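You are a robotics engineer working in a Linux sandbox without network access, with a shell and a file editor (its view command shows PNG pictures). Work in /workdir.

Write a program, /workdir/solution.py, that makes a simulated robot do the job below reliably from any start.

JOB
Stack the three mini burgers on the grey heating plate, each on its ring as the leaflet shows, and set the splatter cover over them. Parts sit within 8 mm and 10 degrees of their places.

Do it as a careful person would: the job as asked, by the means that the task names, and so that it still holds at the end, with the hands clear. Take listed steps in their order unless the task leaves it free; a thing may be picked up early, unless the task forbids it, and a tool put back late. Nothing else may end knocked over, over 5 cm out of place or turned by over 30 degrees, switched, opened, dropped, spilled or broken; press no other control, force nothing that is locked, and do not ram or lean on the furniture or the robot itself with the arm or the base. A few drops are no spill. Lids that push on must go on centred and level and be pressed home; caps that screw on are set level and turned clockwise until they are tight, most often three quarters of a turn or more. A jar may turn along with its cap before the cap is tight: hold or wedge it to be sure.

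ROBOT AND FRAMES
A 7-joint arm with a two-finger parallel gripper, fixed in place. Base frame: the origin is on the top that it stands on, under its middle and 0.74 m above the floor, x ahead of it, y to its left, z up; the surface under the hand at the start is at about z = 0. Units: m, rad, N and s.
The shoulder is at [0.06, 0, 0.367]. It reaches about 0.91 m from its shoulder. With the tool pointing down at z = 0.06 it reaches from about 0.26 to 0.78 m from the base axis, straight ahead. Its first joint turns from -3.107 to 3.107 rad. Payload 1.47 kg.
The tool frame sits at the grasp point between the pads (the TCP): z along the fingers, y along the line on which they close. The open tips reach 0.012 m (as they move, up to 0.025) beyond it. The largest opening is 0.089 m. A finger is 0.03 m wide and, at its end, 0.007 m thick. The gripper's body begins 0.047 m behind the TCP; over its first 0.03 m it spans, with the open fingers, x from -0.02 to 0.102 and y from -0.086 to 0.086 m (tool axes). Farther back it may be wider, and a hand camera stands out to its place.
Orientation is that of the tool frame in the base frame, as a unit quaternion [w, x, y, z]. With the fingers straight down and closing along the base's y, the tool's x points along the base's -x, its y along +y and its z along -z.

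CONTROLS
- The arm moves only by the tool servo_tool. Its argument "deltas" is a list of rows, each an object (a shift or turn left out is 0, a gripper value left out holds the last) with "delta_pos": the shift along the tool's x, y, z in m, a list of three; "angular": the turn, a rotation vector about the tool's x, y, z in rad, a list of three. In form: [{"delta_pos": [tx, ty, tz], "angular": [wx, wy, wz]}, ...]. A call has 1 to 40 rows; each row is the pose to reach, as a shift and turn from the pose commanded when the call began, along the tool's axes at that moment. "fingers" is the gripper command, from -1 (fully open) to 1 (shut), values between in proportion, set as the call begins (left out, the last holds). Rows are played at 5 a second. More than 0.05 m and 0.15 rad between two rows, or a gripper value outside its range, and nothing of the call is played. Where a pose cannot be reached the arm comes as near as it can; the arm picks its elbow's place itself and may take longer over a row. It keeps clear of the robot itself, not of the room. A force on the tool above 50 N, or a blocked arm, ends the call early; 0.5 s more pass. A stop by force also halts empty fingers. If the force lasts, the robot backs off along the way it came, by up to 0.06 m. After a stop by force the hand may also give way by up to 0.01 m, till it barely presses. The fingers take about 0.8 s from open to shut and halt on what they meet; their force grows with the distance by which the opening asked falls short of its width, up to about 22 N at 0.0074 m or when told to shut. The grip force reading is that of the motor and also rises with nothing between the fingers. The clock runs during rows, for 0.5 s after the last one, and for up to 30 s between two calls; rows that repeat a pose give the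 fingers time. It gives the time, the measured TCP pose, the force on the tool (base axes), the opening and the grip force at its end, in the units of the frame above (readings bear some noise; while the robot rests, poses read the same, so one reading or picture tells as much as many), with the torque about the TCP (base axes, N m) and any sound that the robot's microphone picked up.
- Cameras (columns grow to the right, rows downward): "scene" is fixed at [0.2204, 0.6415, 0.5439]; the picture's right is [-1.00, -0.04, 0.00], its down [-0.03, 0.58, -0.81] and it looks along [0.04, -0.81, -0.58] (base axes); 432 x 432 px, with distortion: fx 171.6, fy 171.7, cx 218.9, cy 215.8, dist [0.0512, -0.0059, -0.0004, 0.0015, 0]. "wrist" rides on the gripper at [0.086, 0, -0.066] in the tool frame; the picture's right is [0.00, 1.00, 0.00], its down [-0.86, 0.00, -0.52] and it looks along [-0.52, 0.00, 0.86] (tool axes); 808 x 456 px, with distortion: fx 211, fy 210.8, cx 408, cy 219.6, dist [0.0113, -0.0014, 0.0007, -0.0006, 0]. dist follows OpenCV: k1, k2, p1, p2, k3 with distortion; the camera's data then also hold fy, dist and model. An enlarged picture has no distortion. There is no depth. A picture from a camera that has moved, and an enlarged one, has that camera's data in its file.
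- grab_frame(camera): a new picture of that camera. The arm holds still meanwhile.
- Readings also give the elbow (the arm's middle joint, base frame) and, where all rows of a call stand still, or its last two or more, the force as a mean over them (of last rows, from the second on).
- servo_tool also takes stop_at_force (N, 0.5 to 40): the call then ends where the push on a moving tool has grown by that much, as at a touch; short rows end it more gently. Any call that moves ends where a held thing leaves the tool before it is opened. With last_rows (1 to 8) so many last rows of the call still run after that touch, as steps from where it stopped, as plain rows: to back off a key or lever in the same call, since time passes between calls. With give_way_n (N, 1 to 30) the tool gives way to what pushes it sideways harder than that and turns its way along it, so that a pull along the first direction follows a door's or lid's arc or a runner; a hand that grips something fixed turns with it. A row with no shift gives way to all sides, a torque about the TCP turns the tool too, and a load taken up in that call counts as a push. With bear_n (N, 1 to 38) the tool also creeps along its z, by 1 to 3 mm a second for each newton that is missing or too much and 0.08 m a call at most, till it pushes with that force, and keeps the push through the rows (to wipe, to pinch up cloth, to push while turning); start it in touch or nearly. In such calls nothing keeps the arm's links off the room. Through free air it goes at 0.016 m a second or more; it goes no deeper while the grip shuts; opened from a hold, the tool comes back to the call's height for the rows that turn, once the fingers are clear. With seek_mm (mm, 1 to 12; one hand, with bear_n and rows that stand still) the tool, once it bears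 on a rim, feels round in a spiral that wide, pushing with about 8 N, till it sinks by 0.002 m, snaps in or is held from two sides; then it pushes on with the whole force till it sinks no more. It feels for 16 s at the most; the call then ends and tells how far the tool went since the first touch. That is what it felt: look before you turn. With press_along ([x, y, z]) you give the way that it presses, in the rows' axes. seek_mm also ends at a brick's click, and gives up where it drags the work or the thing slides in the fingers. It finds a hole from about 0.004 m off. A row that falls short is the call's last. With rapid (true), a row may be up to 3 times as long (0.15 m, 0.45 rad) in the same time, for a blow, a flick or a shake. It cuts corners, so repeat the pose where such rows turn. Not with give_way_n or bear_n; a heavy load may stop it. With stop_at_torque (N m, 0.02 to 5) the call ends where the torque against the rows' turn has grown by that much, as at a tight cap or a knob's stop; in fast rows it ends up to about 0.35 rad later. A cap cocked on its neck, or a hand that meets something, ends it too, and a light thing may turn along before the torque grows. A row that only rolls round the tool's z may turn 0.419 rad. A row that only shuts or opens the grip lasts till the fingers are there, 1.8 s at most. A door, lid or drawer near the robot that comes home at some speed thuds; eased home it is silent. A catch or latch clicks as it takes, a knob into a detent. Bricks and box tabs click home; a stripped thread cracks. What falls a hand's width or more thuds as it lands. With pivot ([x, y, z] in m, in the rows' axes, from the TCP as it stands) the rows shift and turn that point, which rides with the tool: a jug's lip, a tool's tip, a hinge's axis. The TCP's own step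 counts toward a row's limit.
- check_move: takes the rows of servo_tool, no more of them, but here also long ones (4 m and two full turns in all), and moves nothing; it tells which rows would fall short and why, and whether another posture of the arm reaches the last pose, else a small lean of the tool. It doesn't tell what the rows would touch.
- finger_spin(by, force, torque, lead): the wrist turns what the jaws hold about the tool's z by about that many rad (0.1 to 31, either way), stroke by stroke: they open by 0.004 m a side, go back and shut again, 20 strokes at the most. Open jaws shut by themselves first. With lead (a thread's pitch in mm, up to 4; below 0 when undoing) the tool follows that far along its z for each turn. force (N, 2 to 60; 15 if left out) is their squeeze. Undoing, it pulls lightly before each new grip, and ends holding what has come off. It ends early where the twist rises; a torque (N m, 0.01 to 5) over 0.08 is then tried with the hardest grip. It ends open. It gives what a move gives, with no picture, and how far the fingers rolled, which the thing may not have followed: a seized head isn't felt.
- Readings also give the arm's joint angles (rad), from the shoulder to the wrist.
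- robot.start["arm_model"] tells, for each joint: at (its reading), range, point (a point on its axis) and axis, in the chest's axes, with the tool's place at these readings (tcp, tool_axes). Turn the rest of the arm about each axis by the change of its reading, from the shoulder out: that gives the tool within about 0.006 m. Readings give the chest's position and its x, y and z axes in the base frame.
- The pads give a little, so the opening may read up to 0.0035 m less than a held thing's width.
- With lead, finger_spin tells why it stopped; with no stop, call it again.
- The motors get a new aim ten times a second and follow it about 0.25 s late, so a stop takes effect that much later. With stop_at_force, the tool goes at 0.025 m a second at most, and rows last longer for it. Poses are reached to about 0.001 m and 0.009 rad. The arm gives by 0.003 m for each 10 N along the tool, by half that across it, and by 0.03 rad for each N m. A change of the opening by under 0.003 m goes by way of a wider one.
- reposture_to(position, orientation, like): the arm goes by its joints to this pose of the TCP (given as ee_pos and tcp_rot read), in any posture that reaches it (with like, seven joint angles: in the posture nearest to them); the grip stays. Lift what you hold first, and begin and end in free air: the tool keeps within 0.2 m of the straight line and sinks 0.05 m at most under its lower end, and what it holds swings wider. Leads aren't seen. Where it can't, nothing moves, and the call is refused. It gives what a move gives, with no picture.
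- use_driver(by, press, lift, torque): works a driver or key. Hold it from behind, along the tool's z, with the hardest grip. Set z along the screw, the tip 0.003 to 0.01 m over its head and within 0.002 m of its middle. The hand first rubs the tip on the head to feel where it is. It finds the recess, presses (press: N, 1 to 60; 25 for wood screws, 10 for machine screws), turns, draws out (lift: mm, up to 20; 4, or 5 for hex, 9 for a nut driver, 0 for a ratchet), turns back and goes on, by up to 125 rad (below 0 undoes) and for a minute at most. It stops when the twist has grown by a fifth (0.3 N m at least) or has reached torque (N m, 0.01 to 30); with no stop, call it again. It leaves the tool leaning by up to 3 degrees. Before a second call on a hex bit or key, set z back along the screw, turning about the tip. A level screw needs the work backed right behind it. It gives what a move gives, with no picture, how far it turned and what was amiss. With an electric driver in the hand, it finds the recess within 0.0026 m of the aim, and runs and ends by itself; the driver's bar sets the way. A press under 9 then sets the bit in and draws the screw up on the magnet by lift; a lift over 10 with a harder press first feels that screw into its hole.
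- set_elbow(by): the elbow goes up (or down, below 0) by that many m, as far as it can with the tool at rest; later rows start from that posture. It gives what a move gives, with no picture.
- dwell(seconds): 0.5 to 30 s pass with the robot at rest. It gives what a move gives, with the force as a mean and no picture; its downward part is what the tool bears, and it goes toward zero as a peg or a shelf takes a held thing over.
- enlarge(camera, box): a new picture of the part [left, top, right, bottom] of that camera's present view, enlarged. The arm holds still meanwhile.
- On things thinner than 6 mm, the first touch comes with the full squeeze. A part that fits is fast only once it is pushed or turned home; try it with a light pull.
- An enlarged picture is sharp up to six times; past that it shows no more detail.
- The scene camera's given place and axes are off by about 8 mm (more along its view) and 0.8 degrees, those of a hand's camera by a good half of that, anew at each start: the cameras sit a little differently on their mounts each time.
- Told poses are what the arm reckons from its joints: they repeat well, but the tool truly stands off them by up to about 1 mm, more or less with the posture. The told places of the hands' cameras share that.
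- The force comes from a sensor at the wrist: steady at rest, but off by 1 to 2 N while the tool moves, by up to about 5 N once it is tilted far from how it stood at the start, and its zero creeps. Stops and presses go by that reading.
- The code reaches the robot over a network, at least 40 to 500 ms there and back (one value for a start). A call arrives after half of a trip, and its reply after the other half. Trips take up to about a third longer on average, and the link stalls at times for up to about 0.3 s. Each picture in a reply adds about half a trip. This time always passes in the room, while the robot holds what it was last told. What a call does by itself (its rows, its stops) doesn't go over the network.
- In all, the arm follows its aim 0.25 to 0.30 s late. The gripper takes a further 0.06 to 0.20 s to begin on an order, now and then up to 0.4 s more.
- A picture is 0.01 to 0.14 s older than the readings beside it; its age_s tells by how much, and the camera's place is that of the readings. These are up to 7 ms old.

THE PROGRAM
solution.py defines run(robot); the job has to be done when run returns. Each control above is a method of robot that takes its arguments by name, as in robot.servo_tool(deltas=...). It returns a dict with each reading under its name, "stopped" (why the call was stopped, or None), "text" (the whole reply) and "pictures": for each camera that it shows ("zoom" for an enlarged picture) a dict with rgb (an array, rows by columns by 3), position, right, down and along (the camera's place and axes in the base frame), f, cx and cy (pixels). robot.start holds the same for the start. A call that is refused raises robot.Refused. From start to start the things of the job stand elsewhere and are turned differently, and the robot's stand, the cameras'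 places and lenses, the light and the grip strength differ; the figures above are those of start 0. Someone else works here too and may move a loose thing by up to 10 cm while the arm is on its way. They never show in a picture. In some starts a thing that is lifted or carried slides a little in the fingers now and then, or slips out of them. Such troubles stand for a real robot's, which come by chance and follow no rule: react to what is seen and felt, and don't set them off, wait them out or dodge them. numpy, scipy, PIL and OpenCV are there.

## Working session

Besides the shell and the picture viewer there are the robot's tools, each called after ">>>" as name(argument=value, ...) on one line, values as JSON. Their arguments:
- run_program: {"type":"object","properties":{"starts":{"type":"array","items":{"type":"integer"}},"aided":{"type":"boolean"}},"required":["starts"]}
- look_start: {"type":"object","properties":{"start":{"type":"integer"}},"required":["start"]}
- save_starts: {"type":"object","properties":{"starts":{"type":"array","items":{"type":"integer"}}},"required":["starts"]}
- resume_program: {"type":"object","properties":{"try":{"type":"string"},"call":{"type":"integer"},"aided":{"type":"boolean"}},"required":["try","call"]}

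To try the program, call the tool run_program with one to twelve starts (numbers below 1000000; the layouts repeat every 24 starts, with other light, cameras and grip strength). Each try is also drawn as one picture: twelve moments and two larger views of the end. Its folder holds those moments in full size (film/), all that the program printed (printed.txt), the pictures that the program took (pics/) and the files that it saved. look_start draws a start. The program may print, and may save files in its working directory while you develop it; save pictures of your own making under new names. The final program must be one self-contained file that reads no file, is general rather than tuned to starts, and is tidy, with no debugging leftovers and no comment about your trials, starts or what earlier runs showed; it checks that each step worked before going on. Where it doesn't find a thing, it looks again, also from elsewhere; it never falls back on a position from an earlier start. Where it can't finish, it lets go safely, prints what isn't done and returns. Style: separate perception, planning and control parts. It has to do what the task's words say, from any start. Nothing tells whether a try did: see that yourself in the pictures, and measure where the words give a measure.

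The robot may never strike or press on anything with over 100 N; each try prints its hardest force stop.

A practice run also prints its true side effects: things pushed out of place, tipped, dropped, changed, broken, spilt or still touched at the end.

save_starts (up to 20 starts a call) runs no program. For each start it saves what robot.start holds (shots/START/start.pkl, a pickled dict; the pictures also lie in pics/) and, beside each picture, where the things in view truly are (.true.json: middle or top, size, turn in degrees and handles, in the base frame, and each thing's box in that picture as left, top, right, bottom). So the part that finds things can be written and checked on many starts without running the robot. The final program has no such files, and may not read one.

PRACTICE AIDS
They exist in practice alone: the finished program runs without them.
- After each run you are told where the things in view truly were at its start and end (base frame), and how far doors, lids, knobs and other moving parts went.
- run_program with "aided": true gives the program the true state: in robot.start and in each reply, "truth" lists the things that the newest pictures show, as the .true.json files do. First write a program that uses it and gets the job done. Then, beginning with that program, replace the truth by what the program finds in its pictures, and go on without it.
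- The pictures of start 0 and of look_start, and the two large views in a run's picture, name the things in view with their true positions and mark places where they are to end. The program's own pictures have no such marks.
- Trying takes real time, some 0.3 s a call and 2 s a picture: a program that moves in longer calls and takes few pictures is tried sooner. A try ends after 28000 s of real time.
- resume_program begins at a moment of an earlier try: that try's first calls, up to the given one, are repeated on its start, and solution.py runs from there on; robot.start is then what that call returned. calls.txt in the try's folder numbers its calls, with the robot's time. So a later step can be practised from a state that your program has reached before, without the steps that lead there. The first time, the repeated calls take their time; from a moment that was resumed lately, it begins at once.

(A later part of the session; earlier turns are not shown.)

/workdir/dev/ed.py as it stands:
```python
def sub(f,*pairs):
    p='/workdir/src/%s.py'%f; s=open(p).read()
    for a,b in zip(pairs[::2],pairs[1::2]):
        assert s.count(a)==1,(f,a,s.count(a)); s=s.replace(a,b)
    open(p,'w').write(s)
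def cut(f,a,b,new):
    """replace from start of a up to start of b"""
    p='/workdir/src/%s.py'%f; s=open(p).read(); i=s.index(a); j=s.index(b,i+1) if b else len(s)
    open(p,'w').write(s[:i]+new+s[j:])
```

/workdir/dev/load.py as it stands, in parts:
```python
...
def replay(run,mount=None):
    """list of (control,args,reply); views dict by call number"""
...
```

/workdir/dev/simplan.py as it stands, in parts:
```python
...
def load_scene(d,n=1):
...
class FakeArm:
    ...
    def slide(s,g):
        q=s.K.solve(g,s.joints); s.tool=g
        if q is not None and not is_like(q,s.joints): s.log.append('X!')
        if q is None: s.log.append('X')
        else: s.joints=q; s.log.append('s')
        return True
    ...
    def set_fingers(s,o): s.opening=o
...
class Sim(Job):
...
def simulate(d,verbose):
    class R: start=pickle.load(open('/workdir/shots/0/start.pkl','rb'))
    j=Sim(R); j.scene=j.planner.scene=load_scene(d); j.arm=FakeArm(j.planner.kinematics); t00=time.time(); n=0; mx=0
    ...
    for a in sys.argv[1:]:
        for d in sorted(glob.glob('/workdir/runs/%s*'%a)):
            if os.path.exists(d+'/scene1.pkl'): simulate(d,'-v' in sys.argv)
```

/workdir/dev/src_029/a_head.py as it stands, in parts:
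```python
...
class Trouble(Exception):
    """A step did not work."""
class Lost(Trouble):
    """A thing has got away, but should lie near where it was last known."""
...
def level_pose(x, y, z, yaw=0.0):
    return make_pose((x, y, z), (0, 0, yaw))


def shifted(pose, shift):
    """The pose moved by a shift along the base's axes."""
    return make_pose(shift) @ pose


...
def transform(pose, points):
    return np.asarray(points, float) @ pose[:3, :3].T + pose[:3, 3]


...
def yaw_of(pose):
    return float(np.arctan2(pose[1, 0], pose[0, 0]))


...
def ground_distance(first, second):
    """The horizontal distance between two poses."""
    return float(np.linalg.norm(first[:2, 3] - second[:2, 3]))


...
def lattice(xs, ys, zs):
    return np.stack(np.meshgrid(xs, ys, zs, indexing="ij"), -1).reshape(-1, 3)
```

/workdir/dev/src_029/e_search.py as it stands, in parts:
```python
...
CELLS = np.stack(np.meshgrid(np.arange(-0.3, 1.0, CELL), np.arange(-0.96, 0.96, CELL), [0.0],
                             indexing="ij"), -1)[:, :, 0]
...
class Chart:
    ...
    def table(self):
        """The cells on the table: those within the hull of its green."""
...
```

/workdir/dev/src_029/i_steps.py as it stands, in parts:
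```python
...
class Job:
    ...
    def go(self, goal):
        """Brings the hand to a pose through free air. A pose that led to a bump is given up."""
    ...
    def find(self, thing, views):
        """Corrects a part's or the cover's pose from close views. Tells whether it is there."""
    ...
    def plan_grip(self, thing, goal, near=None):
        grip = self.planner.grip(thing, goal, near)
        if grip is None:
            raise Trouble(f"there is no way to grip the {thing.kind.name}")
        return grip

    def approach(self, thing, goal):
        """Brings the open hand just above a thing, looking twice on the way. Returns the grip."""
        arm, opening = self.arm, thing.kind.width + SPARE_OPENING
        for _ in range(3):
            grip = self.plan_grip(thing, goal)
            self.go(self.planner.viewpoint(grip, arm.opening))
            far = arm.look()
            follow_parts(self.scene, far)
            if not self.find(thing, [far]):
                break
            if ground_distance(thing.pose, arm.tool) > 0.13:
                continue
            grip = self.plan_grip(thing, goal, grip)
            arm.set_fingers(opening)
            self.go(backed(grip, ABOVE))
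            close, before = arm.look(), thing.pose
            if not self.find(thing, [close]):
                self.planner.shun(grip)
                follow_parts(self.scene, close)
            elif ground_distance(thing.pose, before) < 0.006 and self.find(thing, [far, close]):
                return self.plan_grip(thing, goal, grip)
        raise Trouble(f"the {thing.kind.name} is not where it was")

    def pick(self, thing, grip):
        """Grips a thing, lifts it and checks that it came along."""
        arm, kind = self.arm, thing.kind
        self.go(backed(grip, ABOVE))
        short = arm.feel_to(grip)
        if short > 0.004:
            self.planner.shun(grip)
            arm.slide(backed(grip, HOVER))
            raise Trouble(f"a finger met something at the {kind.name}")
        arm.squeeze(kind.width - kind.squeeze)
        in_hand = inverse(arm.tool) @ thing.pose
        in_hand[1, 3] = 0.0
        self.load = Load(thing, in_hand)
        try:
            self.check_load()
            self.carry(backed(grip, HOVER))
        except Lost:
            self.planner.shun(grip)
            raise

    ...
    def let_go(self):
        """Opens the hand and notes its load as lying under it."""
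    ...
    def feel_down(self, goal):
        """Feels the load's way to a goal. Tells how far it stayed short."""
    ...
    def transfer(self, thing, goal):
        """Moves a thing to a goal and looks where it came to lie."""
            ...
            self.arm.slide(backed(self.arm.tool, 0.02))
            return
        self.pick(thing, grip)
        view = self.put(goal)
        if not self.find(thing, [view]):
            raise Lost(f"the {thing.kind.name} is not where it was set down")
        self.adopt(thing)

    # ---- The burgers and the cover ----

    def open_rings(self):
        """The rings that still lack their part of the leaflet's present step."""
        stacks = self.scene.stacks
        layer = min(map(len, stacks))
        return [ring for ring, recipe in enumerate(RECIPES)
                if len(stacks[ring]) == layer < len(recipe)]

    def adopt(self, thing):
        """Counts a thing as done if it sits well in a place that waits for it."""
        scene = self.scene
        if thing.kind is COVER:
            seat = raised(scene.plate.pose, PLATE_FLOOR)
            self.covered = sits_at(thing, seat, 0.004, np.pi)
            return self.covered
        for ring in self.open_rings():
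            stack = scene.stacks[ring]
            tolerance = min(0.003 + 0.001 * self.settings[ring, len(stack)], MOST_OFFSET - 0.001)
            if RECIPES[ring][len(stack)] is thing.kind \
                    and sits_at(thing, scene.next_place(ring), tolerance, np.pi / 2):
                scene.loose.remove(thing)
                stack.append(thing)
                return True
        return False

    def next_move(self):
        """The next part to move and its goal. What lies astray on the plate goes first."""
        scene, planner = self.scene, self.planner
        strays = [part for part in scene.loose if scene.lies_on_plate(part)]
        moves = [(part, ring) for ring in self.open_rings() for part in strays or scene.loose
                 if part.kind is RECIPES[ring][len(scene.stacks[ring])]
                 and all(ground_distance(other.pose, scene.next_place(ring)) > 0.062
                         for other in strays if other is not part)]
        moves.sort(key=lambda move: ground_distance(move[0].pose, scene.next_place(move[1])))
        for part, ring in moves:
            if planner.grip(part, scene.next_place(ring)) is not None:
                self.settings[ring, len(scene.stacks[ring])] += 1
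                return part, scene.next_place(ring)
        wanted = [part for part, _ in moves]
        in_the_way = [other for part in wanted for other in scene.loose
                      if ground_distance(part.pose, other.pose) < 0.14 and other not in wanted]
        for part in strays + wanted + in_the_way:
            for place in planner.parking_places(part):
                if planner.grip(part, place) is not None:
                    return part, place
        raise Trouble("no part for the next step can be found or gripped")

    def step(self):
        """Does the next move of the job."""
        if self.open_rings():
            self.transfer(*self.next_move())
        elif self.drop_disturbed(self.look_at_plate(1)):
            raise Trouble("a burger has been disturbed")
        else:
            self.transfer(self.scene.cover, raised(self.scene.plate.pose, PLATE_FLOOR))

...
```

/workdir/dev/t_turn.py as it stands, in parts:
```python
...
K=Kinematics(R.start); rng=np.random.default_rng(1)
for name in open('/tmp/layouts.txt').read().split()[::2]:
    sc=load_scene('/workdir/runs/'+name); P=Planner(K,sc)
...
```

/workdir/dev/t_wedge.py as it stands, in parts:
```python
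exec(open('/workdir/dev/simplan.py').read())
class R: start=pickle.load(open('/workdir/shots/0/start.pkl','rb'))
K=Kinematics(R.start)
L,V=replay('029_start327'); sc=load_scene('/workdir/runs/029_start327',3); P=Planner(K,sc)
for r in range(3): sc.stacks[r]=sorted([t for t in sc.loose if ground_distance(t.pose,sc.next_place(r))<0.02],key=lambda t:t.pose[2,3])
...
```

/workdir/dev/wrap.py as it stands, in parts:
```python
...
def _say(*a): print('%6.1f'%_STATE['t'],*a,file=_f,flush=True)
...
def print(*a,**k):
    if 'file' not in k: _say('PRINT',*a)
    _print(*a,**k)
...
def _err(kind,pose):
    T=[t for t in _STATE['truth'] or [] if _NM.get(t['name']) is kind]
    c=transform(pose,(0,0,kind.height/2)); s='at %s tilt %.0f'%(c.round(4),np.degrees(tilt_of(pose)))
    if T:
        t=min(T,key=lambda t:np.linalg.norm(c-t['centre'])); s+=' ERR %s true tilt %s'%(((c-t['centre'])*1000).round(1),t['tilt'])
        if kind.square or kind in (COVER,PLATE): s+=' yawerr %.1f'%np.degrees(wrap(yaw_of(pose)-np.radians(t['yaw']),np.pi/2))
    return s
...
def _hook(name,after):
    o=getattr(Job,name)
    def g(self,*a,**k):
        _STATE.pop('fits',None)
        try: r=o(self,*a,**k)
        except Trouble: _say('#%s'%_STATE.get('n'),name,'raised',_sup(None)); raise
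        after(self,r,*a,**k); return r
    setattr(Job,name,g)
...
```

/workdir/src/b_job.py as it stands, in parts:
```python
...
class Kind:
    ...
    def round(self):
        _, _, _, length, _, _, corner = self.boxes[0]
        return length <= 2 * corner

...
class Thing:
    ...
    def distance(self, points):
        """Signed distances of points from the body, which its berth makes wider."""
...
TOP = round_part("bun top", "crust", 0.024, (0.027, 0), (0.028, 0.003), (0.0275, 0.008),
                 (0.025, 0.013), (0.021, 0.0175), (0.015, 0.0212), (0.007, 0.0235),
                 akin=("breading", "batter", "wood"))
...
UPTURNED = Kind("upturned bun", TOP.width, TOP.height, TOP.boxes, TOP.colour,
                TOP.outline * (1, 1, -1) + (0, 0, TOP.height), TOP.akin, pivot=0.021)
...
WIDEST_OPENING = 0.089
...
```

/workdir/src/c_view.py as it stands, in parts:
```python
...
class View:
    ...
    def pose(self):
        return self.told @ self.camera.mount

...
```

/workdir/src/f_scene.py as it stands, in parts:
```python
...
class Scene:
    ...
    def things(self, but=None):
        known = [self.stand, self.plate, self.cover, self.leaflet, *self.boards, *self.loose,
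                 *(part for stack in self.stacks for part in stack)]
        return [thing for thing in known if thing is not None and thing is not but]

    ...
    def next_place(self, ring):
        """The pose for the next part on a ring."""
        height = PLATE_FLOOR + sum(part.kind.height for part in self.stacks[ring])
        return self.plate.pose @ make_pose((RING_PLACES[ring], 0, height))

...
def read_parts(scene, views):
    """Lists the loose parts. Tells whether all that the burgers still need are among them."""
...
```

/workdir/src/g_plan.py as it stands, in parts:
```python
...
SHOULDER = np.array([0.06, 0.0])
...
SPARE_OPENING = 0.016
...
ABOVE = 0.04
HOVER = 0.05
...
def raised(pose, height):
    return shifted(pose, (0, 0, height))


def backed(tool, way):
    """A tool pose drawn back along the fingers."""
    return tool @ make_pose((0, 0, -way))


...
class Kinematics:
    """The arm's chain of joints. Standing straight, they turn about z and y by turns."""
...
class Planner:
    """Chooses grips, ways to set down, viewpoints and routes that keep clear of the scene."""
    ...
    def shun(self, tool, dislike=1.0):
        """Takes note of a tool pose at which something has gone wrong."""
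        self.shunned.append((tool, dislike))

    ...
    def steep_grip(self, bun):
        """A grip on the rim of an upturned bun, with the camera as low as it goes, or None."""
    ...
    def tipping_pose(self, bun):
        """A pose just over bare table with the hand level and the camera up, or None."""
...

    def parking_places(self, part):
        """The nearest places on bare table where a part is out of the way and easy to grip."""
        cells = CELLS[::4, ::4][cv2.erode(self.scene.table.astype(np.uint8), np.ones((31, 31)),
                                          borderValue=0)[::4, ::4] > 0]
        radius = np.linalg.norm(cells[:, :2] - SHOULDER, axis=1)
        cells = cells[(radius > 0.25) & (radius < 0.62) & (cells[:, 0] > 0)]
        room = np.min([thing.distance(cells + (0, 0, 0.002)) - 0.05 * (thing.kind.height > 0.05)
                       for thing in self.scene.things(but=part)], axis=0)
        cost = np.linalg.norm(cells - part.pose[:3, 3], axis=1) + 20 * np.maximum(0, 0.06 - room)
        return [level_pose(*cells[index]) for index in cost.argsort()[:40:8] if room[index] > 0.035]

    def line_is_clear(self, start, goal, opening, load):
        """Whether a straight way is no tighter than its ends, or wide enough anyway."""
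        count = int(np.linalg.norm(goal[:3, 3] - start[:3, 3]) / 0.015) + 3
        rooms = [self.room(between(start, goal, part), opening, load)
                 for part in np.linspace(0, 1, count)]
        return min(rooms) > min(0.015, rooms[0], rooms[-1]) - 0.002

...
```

```bash
cd /workdir && cat > /tmp/e.py <<'EOF'
exec(open('/workdir/dev/ed.py').read())
cut('g_plan','    def parking_places(self, part):','    def line_is_clear','''    def parking_places(self, thing):
        """The nearest places on bare table where a thing is out of the way and easy to grip."""
        cells = CELLS[::4, ::4][cv2.erode(self.scene.table.astype(np.uint8), np.ones((31, 31)),
                                          borderValue=0)[::4, ::4] > 0]
        radius = np.linalg.norm(cells[:, :2] - SHOULDER, axis=1)
        cells = cells[(radius > 0.25) & (radius < 0.62) & (cells[:, 0] > 0)]
        _, _, _, length, width, height, _ = thing.kind.boxes[0]
        turn = level_pose(0, 0, 0, yaw_of(thing.pose))
        spine = transform(turn, lattice(np.linspace(-0.5, 0.5, 5) * (length - width), [0], [0.002]))
        room = np.min([other.distance(cells[:, None] + spine).min(1) - width / 2
                       - 0.05 * (max(height, other.kind.height) > 0.05)
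                       for other in self.scene.things(but=thing)], axis=0)
        cost = np.linalg.norm(cells - thing.pose[:3, 3], axis=1) + 20 * np.maximum(0, 0.032 - room)
        return [shifted(turn, cells[index]) for index in cost.argsort()[:40:8] if room[index] > 0]

''')
sub('i_steps',
'''        arm, opening = self.arm, thing.kind.width + SPARE_OPENING
        for _ in range(3):
''','''        arm, kind = self.arm, thing.kind
        for _ in range(3):
''',
'''            if not self.find(thing, [far]):
                break
''','''            if not self.find(thing, [far]):
                break
            if thing.kind is not kind:
                raise Lost(f"the {kind.name} lies the other way up")
''',
'''            arm.set_fingers(opening)
            self.go(backed(grip, ABOVE))
            close''','''            arm.set_fingers(kind.width + SPARE_OPENING)
            self.go(backed(grip, ABOVE))
            close''',
'''            elif ground_distance(thing.pose, before) < 0.006 and self.find(thing, [far, close]):
                return self.plan_grip(thing, goal, grip)
        raise Trouble(f"the {thing.kind.name} is not where it was")
''','''            elif ground_distance(thing.pose, before) < 0.006 and self.find(thing, [far, close]) \\
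                    and thing.kind is kind:
                return self.plan_grip(thing, goal, grip)
        raise Trouble(f"the {kind.name} is not where it was")
''',
'''    # ---- The burgers and the cover ----
''','''    def turn_over(self, bun):
        """Grips an upturned bun from one side, swings the hand level and lets it tip upright."""
        arm, planner = self.arm, self.planner
        self.approach(bun, None)
        grip, tipping = planner.steep_grip(bun), planner.tipping_pose(bun)
        if grip is None or tipping is None:
            planner.shun(arm.tool)
            raise Trouble("there is no room to turn the bun over")
        self.pick(bun, grip)
        self.go(raised(tipping, HOVER))
        self.feel_down(tipping)
        self.let_go()
        bun.kind = TOP
        arm.set_fingers(WIDEST_OPENING)
        arm.slide(raised(arm.tool, 0.08))

    # ---- The burgers and the cover ----
''',
'''        wanted = [part for part, _ in moves]
        in_the_way = [other for part in wanted for other in scene.loose
                      if ground_distance(part.pose, other.pose) < 0.14 and other not in wanted]
        for part in strays + wanted + in_the_way:
            for place in planner.parking_places(part):
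                if planner.grip(part, place) is not None:
                    return part, place
''','''        wanted = [part for part, _ in moves] + self.upturned_buns()
        in_the_way = [other for part in wanted for other in scene.loose + [scene.cover]
                      if other.distance(part.pose[None, :3, 3])[0] < 0.11 and other not in wanted]
        for thing in dict.fromkeys(strays + wanted + in_the_way):
            for place in planner.parking_places(thing) if planner.grip(thing) is not None else ():
                moves_on = ground_distance(place, thing.pose) > 0.02
                if moves_on and planner.grip(thing, place) is not None:
                    return thing, place
''',
'''    def adopt(self, thing):
''','''    def upturned_buns(self):
        return [part for part in self.scene.loose if part.kind is UPTURNED]

    def adopt(self, thing):
''',
'''        if self.open_rings():
            self.transfer(*self.next_move())
''','''        buns = [bun for bun in self.upturned_buns() if self.planner.steep_grip(bun) is not None]
        if buns:
            self.turn_over(buns[0])
        elif self.open_rings():
            self.transfer(*self.next_move())
''')
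EOF
python /tmp/e.py; sed -n '/def next_move/,/def unload/p' src/i_steps.py
```

```text
    def next_move(self):
        """The next part to move and its goal. What lies astray on the plate goes first."""
        scene, planner = self.scene, self.planner
        strays = [part for part in scene.loose if scene.lies_on_plate(part)]
        moves = [(part, ring) for ring in self.open_rings() for part in strays or scene.loose
                 if part.kind is RECIPES[ring][len(scene.stacks[ring])]
                 and all(ground_distance(other.pose, scene.next_place(ring)) > 0.062
                         for other in strays if other is not part)]
        moves.sort(key=lambda move: ground_distance(move[0].pose, scene.next_place(move[1])))
        for part, ring in moves:
            if planner.grip(part, scene.next_place(ring)) is not None:
                self.settings[ring, len(scene.stacks[ring])] += 1
                return part, scene.next_place(ring)
        wanted = [part for part, _ in moves] + self.upturned_buns()
        in_the_way = [other for part in wanted for other in scene.loose + [scene.cover]
                      if other.distance(part.pose[None, :3, 3])[0] < 0.11 and other not in wanted]
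        for thing in dict.fromkeys(strays + wanted + in_the_way):
            for place in planner.parking_places(thing) if planner.grip(thing) is not None else ():
                moves_on = ground_distance(place, thing.pose) > 0.02
                if moves_on and planner.grip(thing, place) is not None:
                    return thing, place
        raise Trouble("no part for the next step can be found or gripped")

    def step(self):
        """Does the next move of the job."""
        buns = [bun for bun in self.upturned_buns() if self.planner.steep_grip(bun) is not None]
        if buns:
            self.turn_over(buns[0])
        elif self.open_rings():
            self.transfer(*self.next_move())
        elif self.drop_disturbed(self.look_at_plate(1)):
            raise Trouble("a burger has been disturbed")
        else:
            self.transfer(self.scene.cover, raised(self.scene.plate.pose, PLATE_FLOOR))

    def unload(self):
```

```bash
cd /workdir && cat > /tmp/e.py <<'EOF'
exec(open('/workdir/dev/ed.py').read())
cut('i_steps','        wanted = [part for part, _ in moves] + self','    def step(self):','''        needed = strays + [part for part, _ in moves] + self.upturned_buns()
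        spots = [part.pose for part in needed] + [scene.next_place(ring) for _, ring in moves]
        in_the_way = [other for spot in spots for other in scene.loose + [scene.cover]
                      if other.distance(spot[None, :3, 3])[0] < 0.11]
        return self.clearing_move(dict.fromkeys(needed + in_the_way))

    def clearing_move(self, things):
        """The first of these things that can be moved to a freer place, and that place."""
        planner = self.planner
        for thing in things:
            places = planner.parking_places(thing)
            if places and ground_distance(places[0], thing.pose) > 0.02 \\
                    and planner.grip(thing) is not None:
                for place in places:
                    if planner.grip(thing, place) is not None:
                        return thing, place
        raise Trouble("no part for the next step can be found or gripped")

''')
sub('i_steps','''            planner.shun(arm.tool)
            raise Trouble("there is no room''','''            raise Trouble("there is no room''')
EOF
python /tmp/e.py; sed -i "s/if _NM.get(t\['name'\]) is kind\]/if _NM.get(t['name']) is (TOP if kind is UPTURNED else kind)]/" dev/wrap.py
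cat >> dev/wrap.py <<'EOF'
_hook('turn_over',lambda s,r,b: _say('#%d TURNED'%_STATE['n'],b.pose[:3,3].round(3)))
EOF
cat > dev/t_wedge2.py <<'EOF'
exec(open('/workdir/dev/simplan.py').read())
L,V=replay('029_start327'); sc=load_scene('/workdir/runs/029_start327',3)
for r in range(3): sc.stacks[r]=sorted([t for t in sc.loose if ground_distance(t.pose,sc.next_place(r))<0.02],key=lambda t:t.pose[2,3])
read_parts(sc,[V[i] for i in V.ids if 369<i<388])
_ls=load_scene; load_scene=lambda d: sc
Sim.look_at_plate=lambda s,n=4: []
simulate('wedge',True); load_scene=_ls
class R: start=pickle.load(open('/workdir/shots/0/start.pkl','rb'))
K=Kinematics(R.start)
for name in open('/tmp/layouts.txt').read().split():
    sc=load_scene('/workdir/runs/'+name); P=Planner(K,sc); t0=time.time()
    pl=P.parking_places(sc.cover); print(name,sc.cover.pose[:2,3].round(2),[p[:2,3].round(2).tolist() for p in pl[:2]],pl and P.grip(sc.cover,pl[0]) is not None,'%.1f'%(time.time()-t0))
EOF
python dev/t_wedge2.py
```

```text
1 splatter cover [0.45 0.18] tilt  0 grip tw -0.63 ln -0.30 | put tw -1.09 q [0.8 0.9 0.1 1.3 0.2 1.1 0.9] WssssWssWssss 18.3s
2 upturned bun   [0.38 0.1 ] tilt 33 grip tw -0.60 ln -0.15 | put tw  1.82 q [-0.3  1.1 -0.   1.7  0.8  1.7 -2.9] WsWWWssWWWss 1.9s
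3 bun top        [0.39 0.12] tilt  0 grip tw  0.11 ln -0.30 | put tw -0.35 q [0.2 0.1 0.  2.9 0.2 0.5 0.1] Wssssssss 7.1s
4 splatter cover [0.45 0.48] tilt  0 grip tw -1.10 ln  0.00 | put tw -0.66 q [ 0.6 -0.1 -0.   3.  -0.   0.3  0.7] WssssWssss 0.7s
wedge moves 4 covered True cpu 28
028_start216 [ 0.44 -0.21] [[0.02, -0.34], [0.0, -0.35]] True 0.1
028_start217 [ 0.42 -0.21] [[0.05, -0.35], [0.05, -0.34]] True 0.1
028_start218 [ 0.47 -0.14] [[0.04, 0.43], [0.0, 0.45]] True 0.1
028_start219 [0.44 0.07] [[0.05, 0.42], [0.02, 0.43]] True 0.1
028_start220 [ 0.46 -0.07] [[0.48, 0.45], [0.02, -0.51]] True 0.1
028_start221 [ 0.45 -0.22] [[0.6, 0.21], [0.61, 0.24]] True 0.1
025_start150 [ 0.42 -0.16] [[0.04, -0.34], [0.04, -0.4]] True 0.1
024_start127 [0.45 0.26] [[0.32, -0.24], [0.29, -0.27]] True 0.1
025_start152 [ 0.46 -0.21] [[0.0, -0.34], [0.0, -0.42]] True 0.1
025_start153 [ 0.43 -0.2 ] [[0.63, 0.16], [0.64, 0.21]] True 0.1
025_start154 [ 0.43 -0.23] [[0.63, 0.18], [0.56, 0.22]] True 0.1
022_start59 [0.43 0.19] [] [] 0.0
024_start132 [ 0.45 -0.2 ] [[0.64, 0.18], [0.05, 0.42]] True 0.1
025_start157 [0.49 0.04] [[0.0, 0.46], [0.02, 0.56]] True 0.1
024_start134 [ 0.44 -0.02] [[0.0, -0.61], [0.0, -0.59]] True 0.1
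025_start159 [0.45 0.18] [[0.04, -0.46], [0.07, -0.45]] True 0.1
028_start232 [0.41 0.03] [[0.44, 0.06], [0.0, 0.56]] True 0.1
024_start137 [ 0.46 -0.2 ] [[0.58, 0.22], [0.58, 0.26]] True 0.1
022_start114 [0.41 0.15] [[0.04, -0.42], [0.05, -0.45]] True 0.1
025_start163 [ 0.44 -0.16] [[0.53, 0.32], [0.52, 0.35]] True 0.1
028_start212 [0.45 0.27] [[0.04, 0.51], [0.02, 0.53]] True 0.1
028_start213 [ 0.45 -0.13] [[0.48, 0.45], [0.02, 0.45]] True 0.1
028_start214 [0.44 0.15] [[0.58, -0.34]] True 0.1
028_start215 [0.44 0.16] [[0.0, -0.46], [0.0, 0.38]] True 0.1
```

```bash
cd /workdir && ls && ls dev src && wc -l src/*.py && cat dev/build.py && cat dev/exp_top.py && ls runs 2>/dev/null | tail -30
```

```text
dev
pics
runs
shots
solution.py
src
start0
dev:
a.png
b.png
build.py
calls.py
col.py
creep.py
diag.py
ds.pkl
ed.py
exp_flip.py
exp_profile.py
exp_soft.py
exp_top.py
fitstat.py
geo.py
geo2.py
gripstat.py
kin.py
label.py
lib0.py
load.py
m0.png
m1.png
m2.png
mont.py
mount0.npy
plot.py
refused.py
sheet.py
simplan.py
slips.py
softstat.py
sol_025.py
sol_026_final.py
src_025
src_029
survey_only.py
t_face.py
t_flat.py
t_flat2.py
t_flip.py
t_turn.py
t_walls.py
t_wedge.py
t_wedge2.py
tab.py
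tones
tplot.py
train.py
truth.py
wrap.py

src:
a_head.py
b_job.py
c_view.py
d_fit.py
e_search.py
f_scene.py
g_plan.py
h_control.py
i_steps.py
  142 src/a_head.py
  163 src/b_job.py
  139 src/c_view.py
  210 src/d_fit.py
  124 src/e_search.py
  309 src/f_scene.py
  403 src/g_plan.py
  115 src/h_control.py
  493 src/i_steps.py
 2098 total
import glob,sys
s=''.join(open(f).read() for f in sorted(glob.glob('/workdir/src/*.py')))
if 'final' not in sys.argv: s+=open('/workdir/dev/wrap.py').read()
for a in sys.argv[1:]:
    if a!='final': s+=open('/workdir/dev/%s.py'%a).read()
open('/workdir/solution.py','w').write(s); compile(s,'solution.py','exec'); print(len(s.splitlines()),'lines')

# ---- experiment: creep of a bun top in the fingers against the depth of the grip ----
def _work(self):
    global TIP_GAP, LEAST_ROOM
    LEAST_ROOM=0.0001
    self.survey(); arm,scene,pl=self.arm,self.scene,self.planner
    self.adopt=lambda t: False
    tops=[t for t in scene.loose if t.kind is TOP and tilt_of(t.pose)<0.02 and 0.3<np.linalg.norm(t.pose[:2,3]-SHOULDER)<0.66 and not scene.lies_on_plate(t)]
    if not tops: return
    gaps=(0.0025,0.0012,0.0002)
    for n in range(9):
        TIP_GAP=gaps[n%3]; thing=tops[(n//3)%len(tops)]
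        try:
            grip=self.approach(thing,None); home=thing.pose
            self.pick(thing,grip); p0=self.load.pose.copy(); out=[]
            b=bearing_of(arm.tool); r=float(np.clip(np.linalg.norm(home[:2,3]-SHOULDER),0.33,0.42))
            try:
                for k in range(7):
                    if k: self.go(hand_out(b+(0.35 if k%2 else -0.35)*np.sign(b),r+(0.0 if k%2 else 0.05),0.15,0.0,0.5*(-1)**k))
                    if k in (0,3,6):
                        self.look_at_load(); out.append('%.1f/%.0f/%.1f'%((self.load.pose[2,3]-p0[2,3])*1e3,np.degrees(tilt_of(arm.tool@self.load.pose)),arm.reading['grip_force']))
            finally: _say('TRIAL gap %.4f z0 %.1f'%(TIP_GAP,p0[2,3]*1e3),'k',k,'held' if self.load else 'LOST',*out)
            self.put(level_pose(*home[:3,3]))
        except Trouble as e:
            _say('TROUBLE',e); self.unload()
            try: self.survey()
            except Trouble: pass
            tops=[t for t in scene.loose if t.kind is TOP and tilt_of(t.pose)<0.02 and 0.3<np.linalg.norm(t.pose[:2,3]-SHOULDER)<0.66 and not scene.lies_on_plate(t)]
            if not tops: return
Job.work=_work
Job.report=lambda s: None
028_start213
028_start214
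028_start215
028_start216
028_start217
028_start218
028_start219
028_start220
028_start221
028_start232
029_start324
029_start325
029_start326
029_start327
029_start328
029_start329
029_start330
029_start331
029_start332
029_start333
029_start334
029_start335
030_start214
030_start215
030_start216
030_start218
030_start219
030_start327
030_start336
030_start340
```

```bash
cd /workdir && cat src/a_head.py src/b_job.py src/c_view.py
```

```text
"""Stacks three mini burgers on the heating plate and sets the splatter cover over them.

The file has five parts: the job's data, perception, planning, control and the
job's steps. Poses are 4 x 4 matrices in the base frame. A thing's own frame
has its origin in the middle of its underside and z up. Units: m, rad, N.
"""
import itertools
from collections import Counter
from contextlib import suppress
from dataclasses import dataclass
from functools import cached_property, lru_cache

import cv2
import numpy as np
from scipy.optimize import least_squares
from scipy.spatial.transform import Rotation


class Trouble(Exception):
    """A step did not work."""


class Lost(Trouble):
    """A thing has got away, but should lie near where it was last known."""


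class Refusal(Trouble):
    """The robot did not take an order."""


class Bump(Trouble):
    """The arm has run into something."""


# =============================================================================
# Geometry
# =============================================================================

def make_pose(position=(0, 0, 0), turn=(0, 0, 0)):
    """The pose with this position and rotation vector."""
    pose = np.eye(4)
    pose[:3, :3] = cv2.Rodrigues(np.array(turn, float))[0]
    pose[:3, 3] = position
    return pose


def level_pose(x, y, z, yaw=0.0):
    return make_pose((x, y, z), (0, 0, yaw))


def shifted(pose, shift):
    """The pose moved by a shift along the base's axes."""
    return make_pose(shift) @ pose


def turned(pose, yaw):
    """The pose turned about its own z."""
    return pose @ level_pose(0, 0, 0, yaw)


def inverse(pose):
    result = np.eye(4)
    result[:3, :3] = pose[:3, :3].T
    result[:3, 3] = -pose[:3, :3].T @ pose[:3, 3]
    return result


def transform(pose, points):
    return np.asarray(points, float) @ pose[:3, :3].T + pose[:3, 3]


def unit(vectors):
    return vectors / np.linalg.norm(vectors, axis=-1, keepdims=True)


def turn_of(rotation):
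    return Rotation.from_matrix(rotation[:3, :3]).as_rotvec()


def yaw_of(pose):
    return float(np.arctan2(pose[1, 0], pose[0, 0]))


def tilt_of(pose):
    return float(np.arccos(np.clip(pose[2, 2], -1, 1)))


def wrap(angle, period=2 * np.pi):
    return (angle + period / 2) % period - period / 2


def ground_distance(first, second):
    """The horizontal distance between two poses."""
    return float(np.linalg.norm(first[:2, 3] - second[:2, 3]))


def difference(first, second):
    """The distance and the angle between two poses."""
    change = inverse(first) @ second
    return float(np.linalg.norm(change[:3, 3])), float(np.linalg.norm(turn_of(change)))


def between(first, second, part):
    """The pose that lies this part of the way from one pose to another."""
    change = inverse(first) @ second
    return first @ make_pose(change[:3, 3] * part, turn_of(change) * part)


def circle(radius, z=0.0, count=48):
    angles = np.arange(count) * 2 * np.pi / count
    return np.c_[radius * np.cos(angles), radius * np.sin(angles), np.full(count, z)]


def lathe(*profile):
    """Points on the solid of revolution with this (radius, z) profile."""
    return np.vstack([circle(radius, z) for radius, z in profile])


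def rectangle(length, width, z, step=0.01):
    """Points along the sides of a level rectangle."""
    xs = np.linspace(-length / 2, length / 2, int(length / step) + 2)
    ys = np.linspace(-width / 2, width / 2, int(width / step) + 2)
    return np.vstack([lattice(xs, ys[[0, -1]], [z]), lattice(xs[[0, -1]], ys[1:-1], [z])])


def rounded_rectangle(length, width, corner, z):
    arcs = circle(corner, z, 24)
    return arcs + np.sign(arcs + 1e-9) * (length / 2 - corner, width / 2 - corner, 0)


def plan_distance(points, length, width, corner=0.0):
    """Signed distances of (x, y) points from a rectangle with rounded corners."""
    over = np.abs(points) - (length / 2 - corner, width / 2 - corner)
    return np.linalg.norm(np.maximum(over, 0), axis=-1) + np.minimum(over.max(-1), 0) - corner


def block(length, width, height):
    return np.vstack([rectangle(length, width, 0.0), rectangle(length, width, height)])


def lattice(xs, ys, zs):
    return np.stack(np.meshgrid(xs, ys, zs, indexing="ij"), -1).reshape(-1, 3)


# =============================================================================
# The job's things
# =============================================================================

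@dataclass(frozen=True, eq=False)
class Kind:
    """A sort of thing, as the camera sees it and as the hand meets it."""
    name: str
    width: float
    height: float
    boxes: tuple              # its body: (x, y, z, length, width, height, corner radius) each
    colour: str = None        # what shows inside its outline
    outline: np.ndarray = None
    akin: tuple = ()          # other colours that it takes on, as in a highlight
    berth: float = 0.003      # how far the hand keeps from its sides
    squeeze: float = 0.004    # by how much the opening asked falls short of its width
    square: bool = False
    pivot: float = 0.0        # the height of the point on its axis that is seen or held best

    @cached_property
    def round(self):
        _, _, _, length, _, _, corner = self.boxes[0]
        return length <= 2 * corner

    @cached_property
    def extent(self):
        """The radius of a circle about its origin that holds it, with its berth."""
        return self.berth + max(np.hypot(abs(x) + length / 2, abs(y) + width / 2)
                                for x, y, _, length, width, _, _ in self.boxes)


@dataclass(eq=False)
class Thing:
    kind: Kind
    pose: np.ndarray

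    def distance(self, points):
        """Signed distances of points from the body, which its berth makes wider."""
        local = transform(inverse(self.pose), points)
        result = np.full(local.shape[:-1], np.inf)
        for x, y, z, length, width, height, corner in self.kind.boxes:
            aside = plan_distance(local[..., :2] - (x, y), length, width, corner) - self.kind.berth
            above = np.abs(local[..., 2] - z - height / 2) - height / 2
            outside = np.hypot(np.maximum(aside, 0), np.maximum(above, 0))
            result = np.minimum(result, outside + np.minimum(np.maximum(aside, above), 0))
        return result

    def heights(self, points):
        """The height of its top under each point, 0 where a point lies beside it."""
        local = transform(inverse(self.pose), points)[..., :2]
        return np.max([np.where(plan_distance(local - (x, y), length, width, corner) < 0,
                                self.pose[2, 3] + z + height, 0.0)
                       for x, y, z, length, width, height, corner in self.kind.boxes], axis=0)


def round_part(name, colour, height, *profile, **more):
    radius = max(radius for radius, _ in profile)
    box = (0, 0, 0, 2 * radius, 2 * radius, height, radius)
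    return Kind(name, 2 * radius, height, (box,), colour, lathe(*profile), **more)


# The squeezes would come to about 5 N on a hard thing, so they cannot dent a soft one.
# The outline of a bun base is that of its pale cut face.
BASE = round_part("bun base", "crumb", 0.016, (0.0277, 0.016))
TOP = round_part("bun top", "crust", 0.024, (0.027, 0), (0.028, 0.003), (0.0275, 0.008),
                 (0.025, 0.013), (0.021, 0.0175), (0.015, 0.0212), (0.007, 0.0235),
                 akin=("breading", "batter", "wood"))
# A bun that has fallen on its head shows its plain underside and rocks on its dome.
UPTURNED = Kind("upturned bun", TOP.width, TOP.height, TOP.boxes, TOP.colour,
                TOP.outline * (1, 1, -1) + (0, 0, TOP.height), TOP.akin, pivot=0.021)
PATTY = round_part("patty", "beef", 0.012, (0.027, 0), (0.028, 0.006), (0.027, 0.012))
CHICKEN = round_part("chicken fillet", "breading", 0.015,
                     (0.0265, 0), (0.0275, 0.0075), (0.0265, 0.015), akin=("crust",))
ONION = round_part("onion ring", "batter", 0.012, (0.022, 0), (0.0255, 0.002), (0.027, 0.006),
                   (0.0255, 0.010), (0.022, 0.012), squeeze=0.003)
TOMATO = round_part("tomato slice", "tomato", 0.009, (0.0265, 0), (0.0265, 0.009),
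                    akin=("red", "beef"))
CHEDDAR = Kind("cheddar square", 0.05, 0.004, ((0, 0, 0, 0.05, 0.05, 0.004, 0),), "cheese",
               block(0.05, 0.05, 0.004), akin=("batter", "crust", "wood", "crumb"),
               squeeze=0.0037, square=True)

# The leaflet's burgers from the bottom up, for the rings with one, two and three dots.
RECIPES = ((BASE, PATTY, CHEDDAR, TOMATO, TOP),
           (BASE, PATTY, CHEDDAR, PATTY, TOP),
           (BASE, CHICKEN, ONION, CHEDDAR, TOP))
PARTS = (BASE, TOP, PATTY, CHICKEN, ONION, TOMATO, CHEDDAR)

RING_PLACES = (-0.086, 0.0, 0.086)
RING_RADIUS = 0.030
PLATE_FLOOR = 0.006
DOT_PITCH, DOT_SIDE = 0.0111, 0.056
PLATE = Kind("heating plate", 0.124, 0.013,
             ((0, 0, 0, 0.3, 0.124, PLATE_FLOOR, 0),
              (0, 0.056, 0, 0.3, 0.012, 0.013, 0), (0, -0.056, 0, 0.3, 0.012, 0.013, 0),
              (0.1445, 0, 0, 0.011, 0.124, 0.013, 0), (-0.1445, 0, 0, 0.011, 0.124, 0.013, 0)),
             "grey", block(0.3, 0.124, 0.013), berth=0.002)

KNOB_FOOT = 0.080
TO_KNOB = make_pose((0, 0, KNOB_FOOT))
KNOB = round_part("knob", "red", 0.022, (0.012, 0), (0.012, 0.019), (0.0105, 0.0215),
                  akin=("tomato", "beef"))
COVER = Kind("splatter cover", KNOB.width, KNOB_FOOT + KNOB.height,
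             ((0, 0, 0, 0.272, 0.094, KNOB_FOOT, 0.014),
              (0, 0, KNOB_FOOT, KNOB.width, KNOB.width, KNOB.height, KNOB.width / 2)),
             "veiled table",
             np.vstack([rounded_rectangle(0.272, 0.094, 0.014, 0.0),
                        rounded_rectangle(0.272, 0.094, 0.014, 0.072),
                        rounded_rectangle(0.256, 0.078, 0.006, KNOB_FOOT)]),
             akin=("table", "grey", "white", "wood", "beef", "black"), berth=0.005,
             pivot=KNOB_FOOT)

BUN_BOARD = Kind("bun board", 0.19, 0.01, ((0, 0, 0, 0.27, 0.19, 0.01, 0),), "wood",
                 block(0.27, 0.19, 0.01), berth=0.002)
RAIL_PLACE = 0.086
FILLING_BOARD = Kind("filling board", 0.26, 0.01,
                     ((0, 0, 0, 0.27, 0.26, 0.01, 0), (0, RAIL_PLACE, 0.01, 0.26, 0.026, 0.008, 0)),
                     "white", block(0.27, 0.26, 0.01), berth=0.002)

# The leaflet stands like a tent. Its frame lies in the middle of its front foot, y to the back.
LEAFLET = Kind("leaflet", 0.42, 0.265,
               tuple((0, 0.096 + 0.277 * z, z, 0.42, 0.193 - 0.555 * z, 0.034, 0)
                     for z in np.arange(8) * 0.034),
               outline=np.vstack([lattice((-0.215, 0.215), (-0.004, 0.193), [0]),
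                                  lattice((-0.215, 0.215), [0.147], [0.27])]), berth=0.008)
PAGE = Kind("leaflet's page", LEAFLET.width, LEAFLET.height, LEAFLET.boxes, "white",
            transform(make_pose((0, 0.0735, 0.1325), (1.0643, 0, 0)), rectangle(0.42, 0.303, 0)),
            akin=("crumb", "grey", "wood"))

# The robot's stand: its foot, its slab, the mast and the arm's own column, in the base frame.
STAND = Kind("stand", 0.35, 0.1,
             ((0, 0, 0, 0.22, 0.22, 0.07, 0.11), (-0.039, 0.043, 0.069, 0.354, 0.346, 0.033, 0),
              (-0.08, 0.15, 0.1, 0.07, 0.07, 0.9, 0.035), (0.06, 0, 0.1, 0.13, 0.13, 0.32, 0.065)),
             outline=np.vstack([lattice((-0.2, 0.138), (-0.13, 0.216), (0.069, 0.1)),
                                circle(0.11)]))

# The hand: how far the fingertips reach beyond the TCP at each opening.
WIDEST_OPENING = 0.089
TIP_REACH = ((0.0, 0.0245), (0.0215, 0.025), (0.0355, 0.0242), (0.0488, 0.0228), (0.0581, 0.0212),
             (0.0707, 0.0181), (0.0799, 0.0154), (WIDEST_OPENING, 0.0122))
FINGER_WIDTH = 0.03
PALM = -0.047
# The gripper's body, the box on its back and the camera, as slices (z, least x, most x, width).
HAND_SLICES = ((-0.043, -0.022, 0.036, 0.112), (-0.058, -0.025, 0.036, 0.112),
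               (-0.075, -0.028, 0.037, 0.112), (-0.10, -0.032, 0.038, 0.108),
               (-0.15, -0.04, 0.04, 0.10),
               (-0.083, -0.062, -0.036, 0.036), (-0.105, -0.062, -0.036, 0.036),
               (-0.128, -0.062, -0.036, 0.036),
               (-0.061, 0.088, 0.108, 0.046), (-0.078, 0.066, 0.118, 0.046),
               (-0.097, 0.066, 0.12, 0.046))


def tip_reach(opening):
    return float(np.interp(opening, *zip(*TIP_REACH)))


def finger_sections(opening):
    """A finger from tip to root as (z, inner y, outer y) in the tool frame."""
    tip, inner = tip_reach(opening), opening / 2
    return ((tip, inner, inner + 0.007), (tip - 0.012, inner, inner + 0.014),
            (tip - 0.034, inner, inner + 0.019), (PALM, 0.015, inner + 0.04),
            (PALM - 0.02, 0.015, inner + 0.049))


# =============================================================================
# Perception: colours and views
# =============================================================================

# A tone is (log red/green, log green/blue, log green), each less that of the table's green.
# A colour has one or more shades. A shade has a weight, a mean tone, three spreads and three
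# drifts: of the first hue with the brightness, and of the second with brightness and first hue.
SHADES = (
    ("table", 1.65, 0.003, -0.012, -0.01, 0.013, 0.025, 0.15, -0.01, -0.09, -0.33),
    ("table", 0.35, 0.021, 0.063, -0.41, 0.016, 0.033, 0.22, -0.03, -0.16, 0.19),
    ("veiled table", 1.00, 0.035, -0.076, -0.13, 0.018, 0.028, 0.11, -0.03, -0.06, -0.54),
    ("grey", 1.50, 0.099, -0.182, -0.48, 0.015, 0.025, 0.23, -0.02, -0.06, 0.09),
    ("white", 1.32, 0.131, -0.118, 0.32, 0.012, 0.022, 0.13, -0.02, -0.05, 0.03),
    ("white", 0.18, 0.151, -0.071, -0.02, 0.015, 0.028, 0.20, -0.05, -0.06, 0.79),
    ("wood", 0.64, 0.298, 0.042, -0.03, 0.024, 0.033, 0.17, -0.05, 0.01, 1.39),
    ("wood", 0.86, 0.348, 0.169, -0.17, 0.022, 0.038, 0.20, -0.08, -0.05, 1.44),
    ("crumb", 0.47, 0.189, 0.064, 0.39, 0.015, 0.021, 0.10, -0.04, -0.02, 0.29),
    ("crumb", 0.50, 0.219, 0.093, 0.15, 0.013, 0.024, 0.15, -0.03, -0.08, 0.37),
    ("crumb", 0.05, 0.267, 0.240, -0.58, 0.021, 0.037, 0.24, -0.11, -0.09, 0.95),
    ("crust", 0.30, 0.351, 0.352, 0.01, 0.017, 0.037, 0.14, -0.05, -0.13, 1.79),
    ("crust", 0.23, 0.445, 0.227, -0.14, 0.034, 0.055, 0.16, -0.13, -0.05, 1.73),
    ("crust", 0.34, 0.494, 0.403, -0.31, 0.035, 0.056, 0.16, -0.10, -0.07, 1.33),
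    ("crust", 0.24, 0.428, 0.448, -0.39, 0.046, 0.048, 0.21, -0.08, -0.15, 0.55),
    ("crust", 0.19, 0.366, 0.477, -0.61, 0.051, 0.055, 0.28, -0.05, -0.17, 0.87),
    ("breading", 0.67, 0.537, 0.535, -0.18, 0.021, 0.047, 0.13, -0.05, -0.12, 1.31),
    ("breading", 0.33, 0.579, 0.723, -0.78, 0.041, 0.104, 0.26, -0.07, -0.15, 2.09),
    ("beef", 0.38, 0.303, -0.074, -0.48, 0.038, 0.030, 0.18, -0.16, -0.07, 0.52),
    ("beef", 0.56, 0.417, 0.092, -0.86, 0.037, 0.041, 0.22, -0.06, -0.11, 0.78),
    ("beef", 0.06, 0.313, 0.186, -1.24, 0.081, 0.063, 0.46, -0.23, -0.18, 0.14),
    ("batter", 0.68, 0.299, 0.423, 0.07, 0.017, 0.042, 0.15, -0.03, -0.10, 1.65),
    ("batter", 0.32, 0.316, 0.518, -0.18, 0.022, 0.054, 0.18, -0.04, -0.14, 2.04),
    ("cheese", 0.67, 0.413, 1.190, 0.03, 0.017, 0.106, 0.13, -0.02, 0.08, 2.75),
    ("cheese", 0.33, 0.400, 0.805, -0.07, 0.030, 0.131, 0.22, -0.08, -0.13, 5.17),
    ("tomato", 0.08, 0.660, -0.065, -0.26, 0.084, 0.033, 0.41, -0.53, -0.01, 0.32),
    ("tomato", 0.61, 0.965, 0.245, -0.59, 0.068, 0.066, 0.16, -0.28, -0.11, 0.91),
    ("tomato", 0.23, 1.042, 0.220, -0.79, 0.112, 0.081, 0.20, -0.49, 0.08, 0.36),
    ("tomato", 0.08, 1.166, 0.236, -1.38, 0.171, 0.079, 0.25, -0.23, -0.18, 0.22),
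    ("red", 0.10, 0.756, 0.039, -0.83, 0.110, 0.039, 0.38, -0.72, -0.16, 0.04),
    ("red", 0.90, 1.055, 0.027, -0.99, 0.070, 0.041, 0.22, -0.25, -0.24, 0.06),
    ("black", 1.00, 0.145, -0.006, -1.41, 0.036, 0.052, 0.28, -0.04, -0.05, -0.11),
)
SHADE_DATA = np.array([row[1:] for row in SHADES], np.float32)
COLOURS = list(dict.fromkeys(row[0] for row in SHADES))
SHADE_COLOURS = np.array([[row[0] == colour for colour in COLOURS] for row in SHADES], np.float32)


def raw_tones(rgb):
    red, green, blue = np.moveaxis(np.log(rgb + 4), -1, 0)
    return np.stack([red - green, green - blue, green], -1)


def colour_shares(tones):
    """How likely each of the COLOURS is for each tone."""
    weight, mean, spread, drift = np.split(SHADE_DATA.T, [1, 4, 7])
    first, second, light = (tones[..., axis, None] - mean[axis] for axis in range(3))
    distance = ((light / spread[2]) ** 2 + ((first - drift[0] * light) / spread[0]) ** 2
                + ((second - drift[1] * light - drift[2] * first) / spread[1]) ** 2)
    odds = ((1 + distance / 6) ** -4.5 * (weight[0] / spread.prod(0))) @ SHADE_COLOURS
    return odds / (odds.sum(-1, keepdims=True) + 0.02)


def share_of(shares, *colours):
    return shares[..., [COLOURS.index(colour) for colour in colours]].sum(-1)


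class Camera:
    """What is learnt about the hand camera: its true mount and its picture of the table's green."""

    def __init__(self):
        self.mount, self.calibrated = np.eye(4), False
        self.table_tone = np.zeros(3, np.float32)

    def balance(self, views):
        tones = raw_tones(np.vstack([view.rgb[::4, ::4].reshape(-1, 3) for view in views]))
        green = (tones[:, 0] - 0.45 * tones[:, 1] < -0.085) & (tones[:, 2] > 3.7)
        if green.sum() < 500:
            raise Trouble("the table does not show in the pictures")
        self.table_tone = np.median(tones[green], axis=0)


class View:
    """One picture of the hand camera, undistorted, with the hand's state at that moment."""

    def __init__(self, camera, picture, tool, opening):
        self.camera, self.tool, self.opening = camera, tool, opening
        self.focus = np.array([picture["f"], picture.get("fy", picture["f"])])
        self.middle = np.array([picture["cx"], picture["cy"]]) - 0.5
        axes = np.c_[picture["right"], picture["down"], picture["along"]]
        self.told = make_pose(picture["position"], turn_of(axes))
        lens = np.r_[np.c_[np.diag(self.focus), self.middle], [(0, 0, 1)]]
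        distortion = np.array(picture.get("dist", [0.0] * 5), float)
        rgb = np.asarray(picture["rgb"], np.float32)
        self.rgb = cv2.GaussianBlur(cv2.undistort(rgb, lens, distortion), (0, 0), 0.7)
        self.frame = cv2.undistort(np.ones_like(rgb[..., 0]), lens, distortion)

    @property
    def pose(self):
        return self.told @ self.camera.mount

    def project(self, points):
        """The pixels of points and their depths. What lies behind the camera lands far outside."""
        local = transform(inverse(self.pose), points)
        depth = np.maximum(local[..., 2], 1e-3)
        return local[..., :2] / depth[..., None] * self.focus + self.middle, depth

    def colours_at(self, pixels):
        return sample(self.rgb, pixels)

    def tones_of(self, colours):
        return raw_tones(colours) - self.camera.table_tone

    def shares_of(self, colours):
        return colour_shares(self.tones_of(colours))

    def shows(self, pixels, fingers=True, screens=()):
        """Which pixels lie in the picture and are hidden neither by the hand nor by the screens."""
        hidden = [transform(self.tool, lattice((0.0, 0.034), (-0.055, 0.055), (PALM, PALM - 0.02)))]
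        if fingers:
            hidden += [transform(self.tool, piece) for piece in finger_pieces(self.opening)]
        mask = self.frame.copy()
        for points in hidden + list(screens):
            corners = np.clip(self.project(points)[0], -1e4, 1e4).astype(np.int32)
            cv2.fillConvexPoly(mask, cv2.convexHull(corners), 0)
        return sample(cv2.erode(mask, np.ones((7, 7)), borderValue=0), pixels) > 0.99


def sample(image, pixels):
    """The image's values at these pixels, which come as a table of rows."""
    return cv2.remap(image, np.clip(pixels, -9, 9999).astype(np.float32), None, cv2.INTER_LINEAR)


def finger_pieces(opening):
    """The corners of the fingers' convex pieces in the tool frame."""
    sections = finger_sections(opening)
    return [np.vstack([lattice((-0.016, 0.016), (side * inner, side * outer), [z])
                       for z, inner, outer in pair])
            for side in (-1, 1) for pair in zip(sections, sections[1:])]
```

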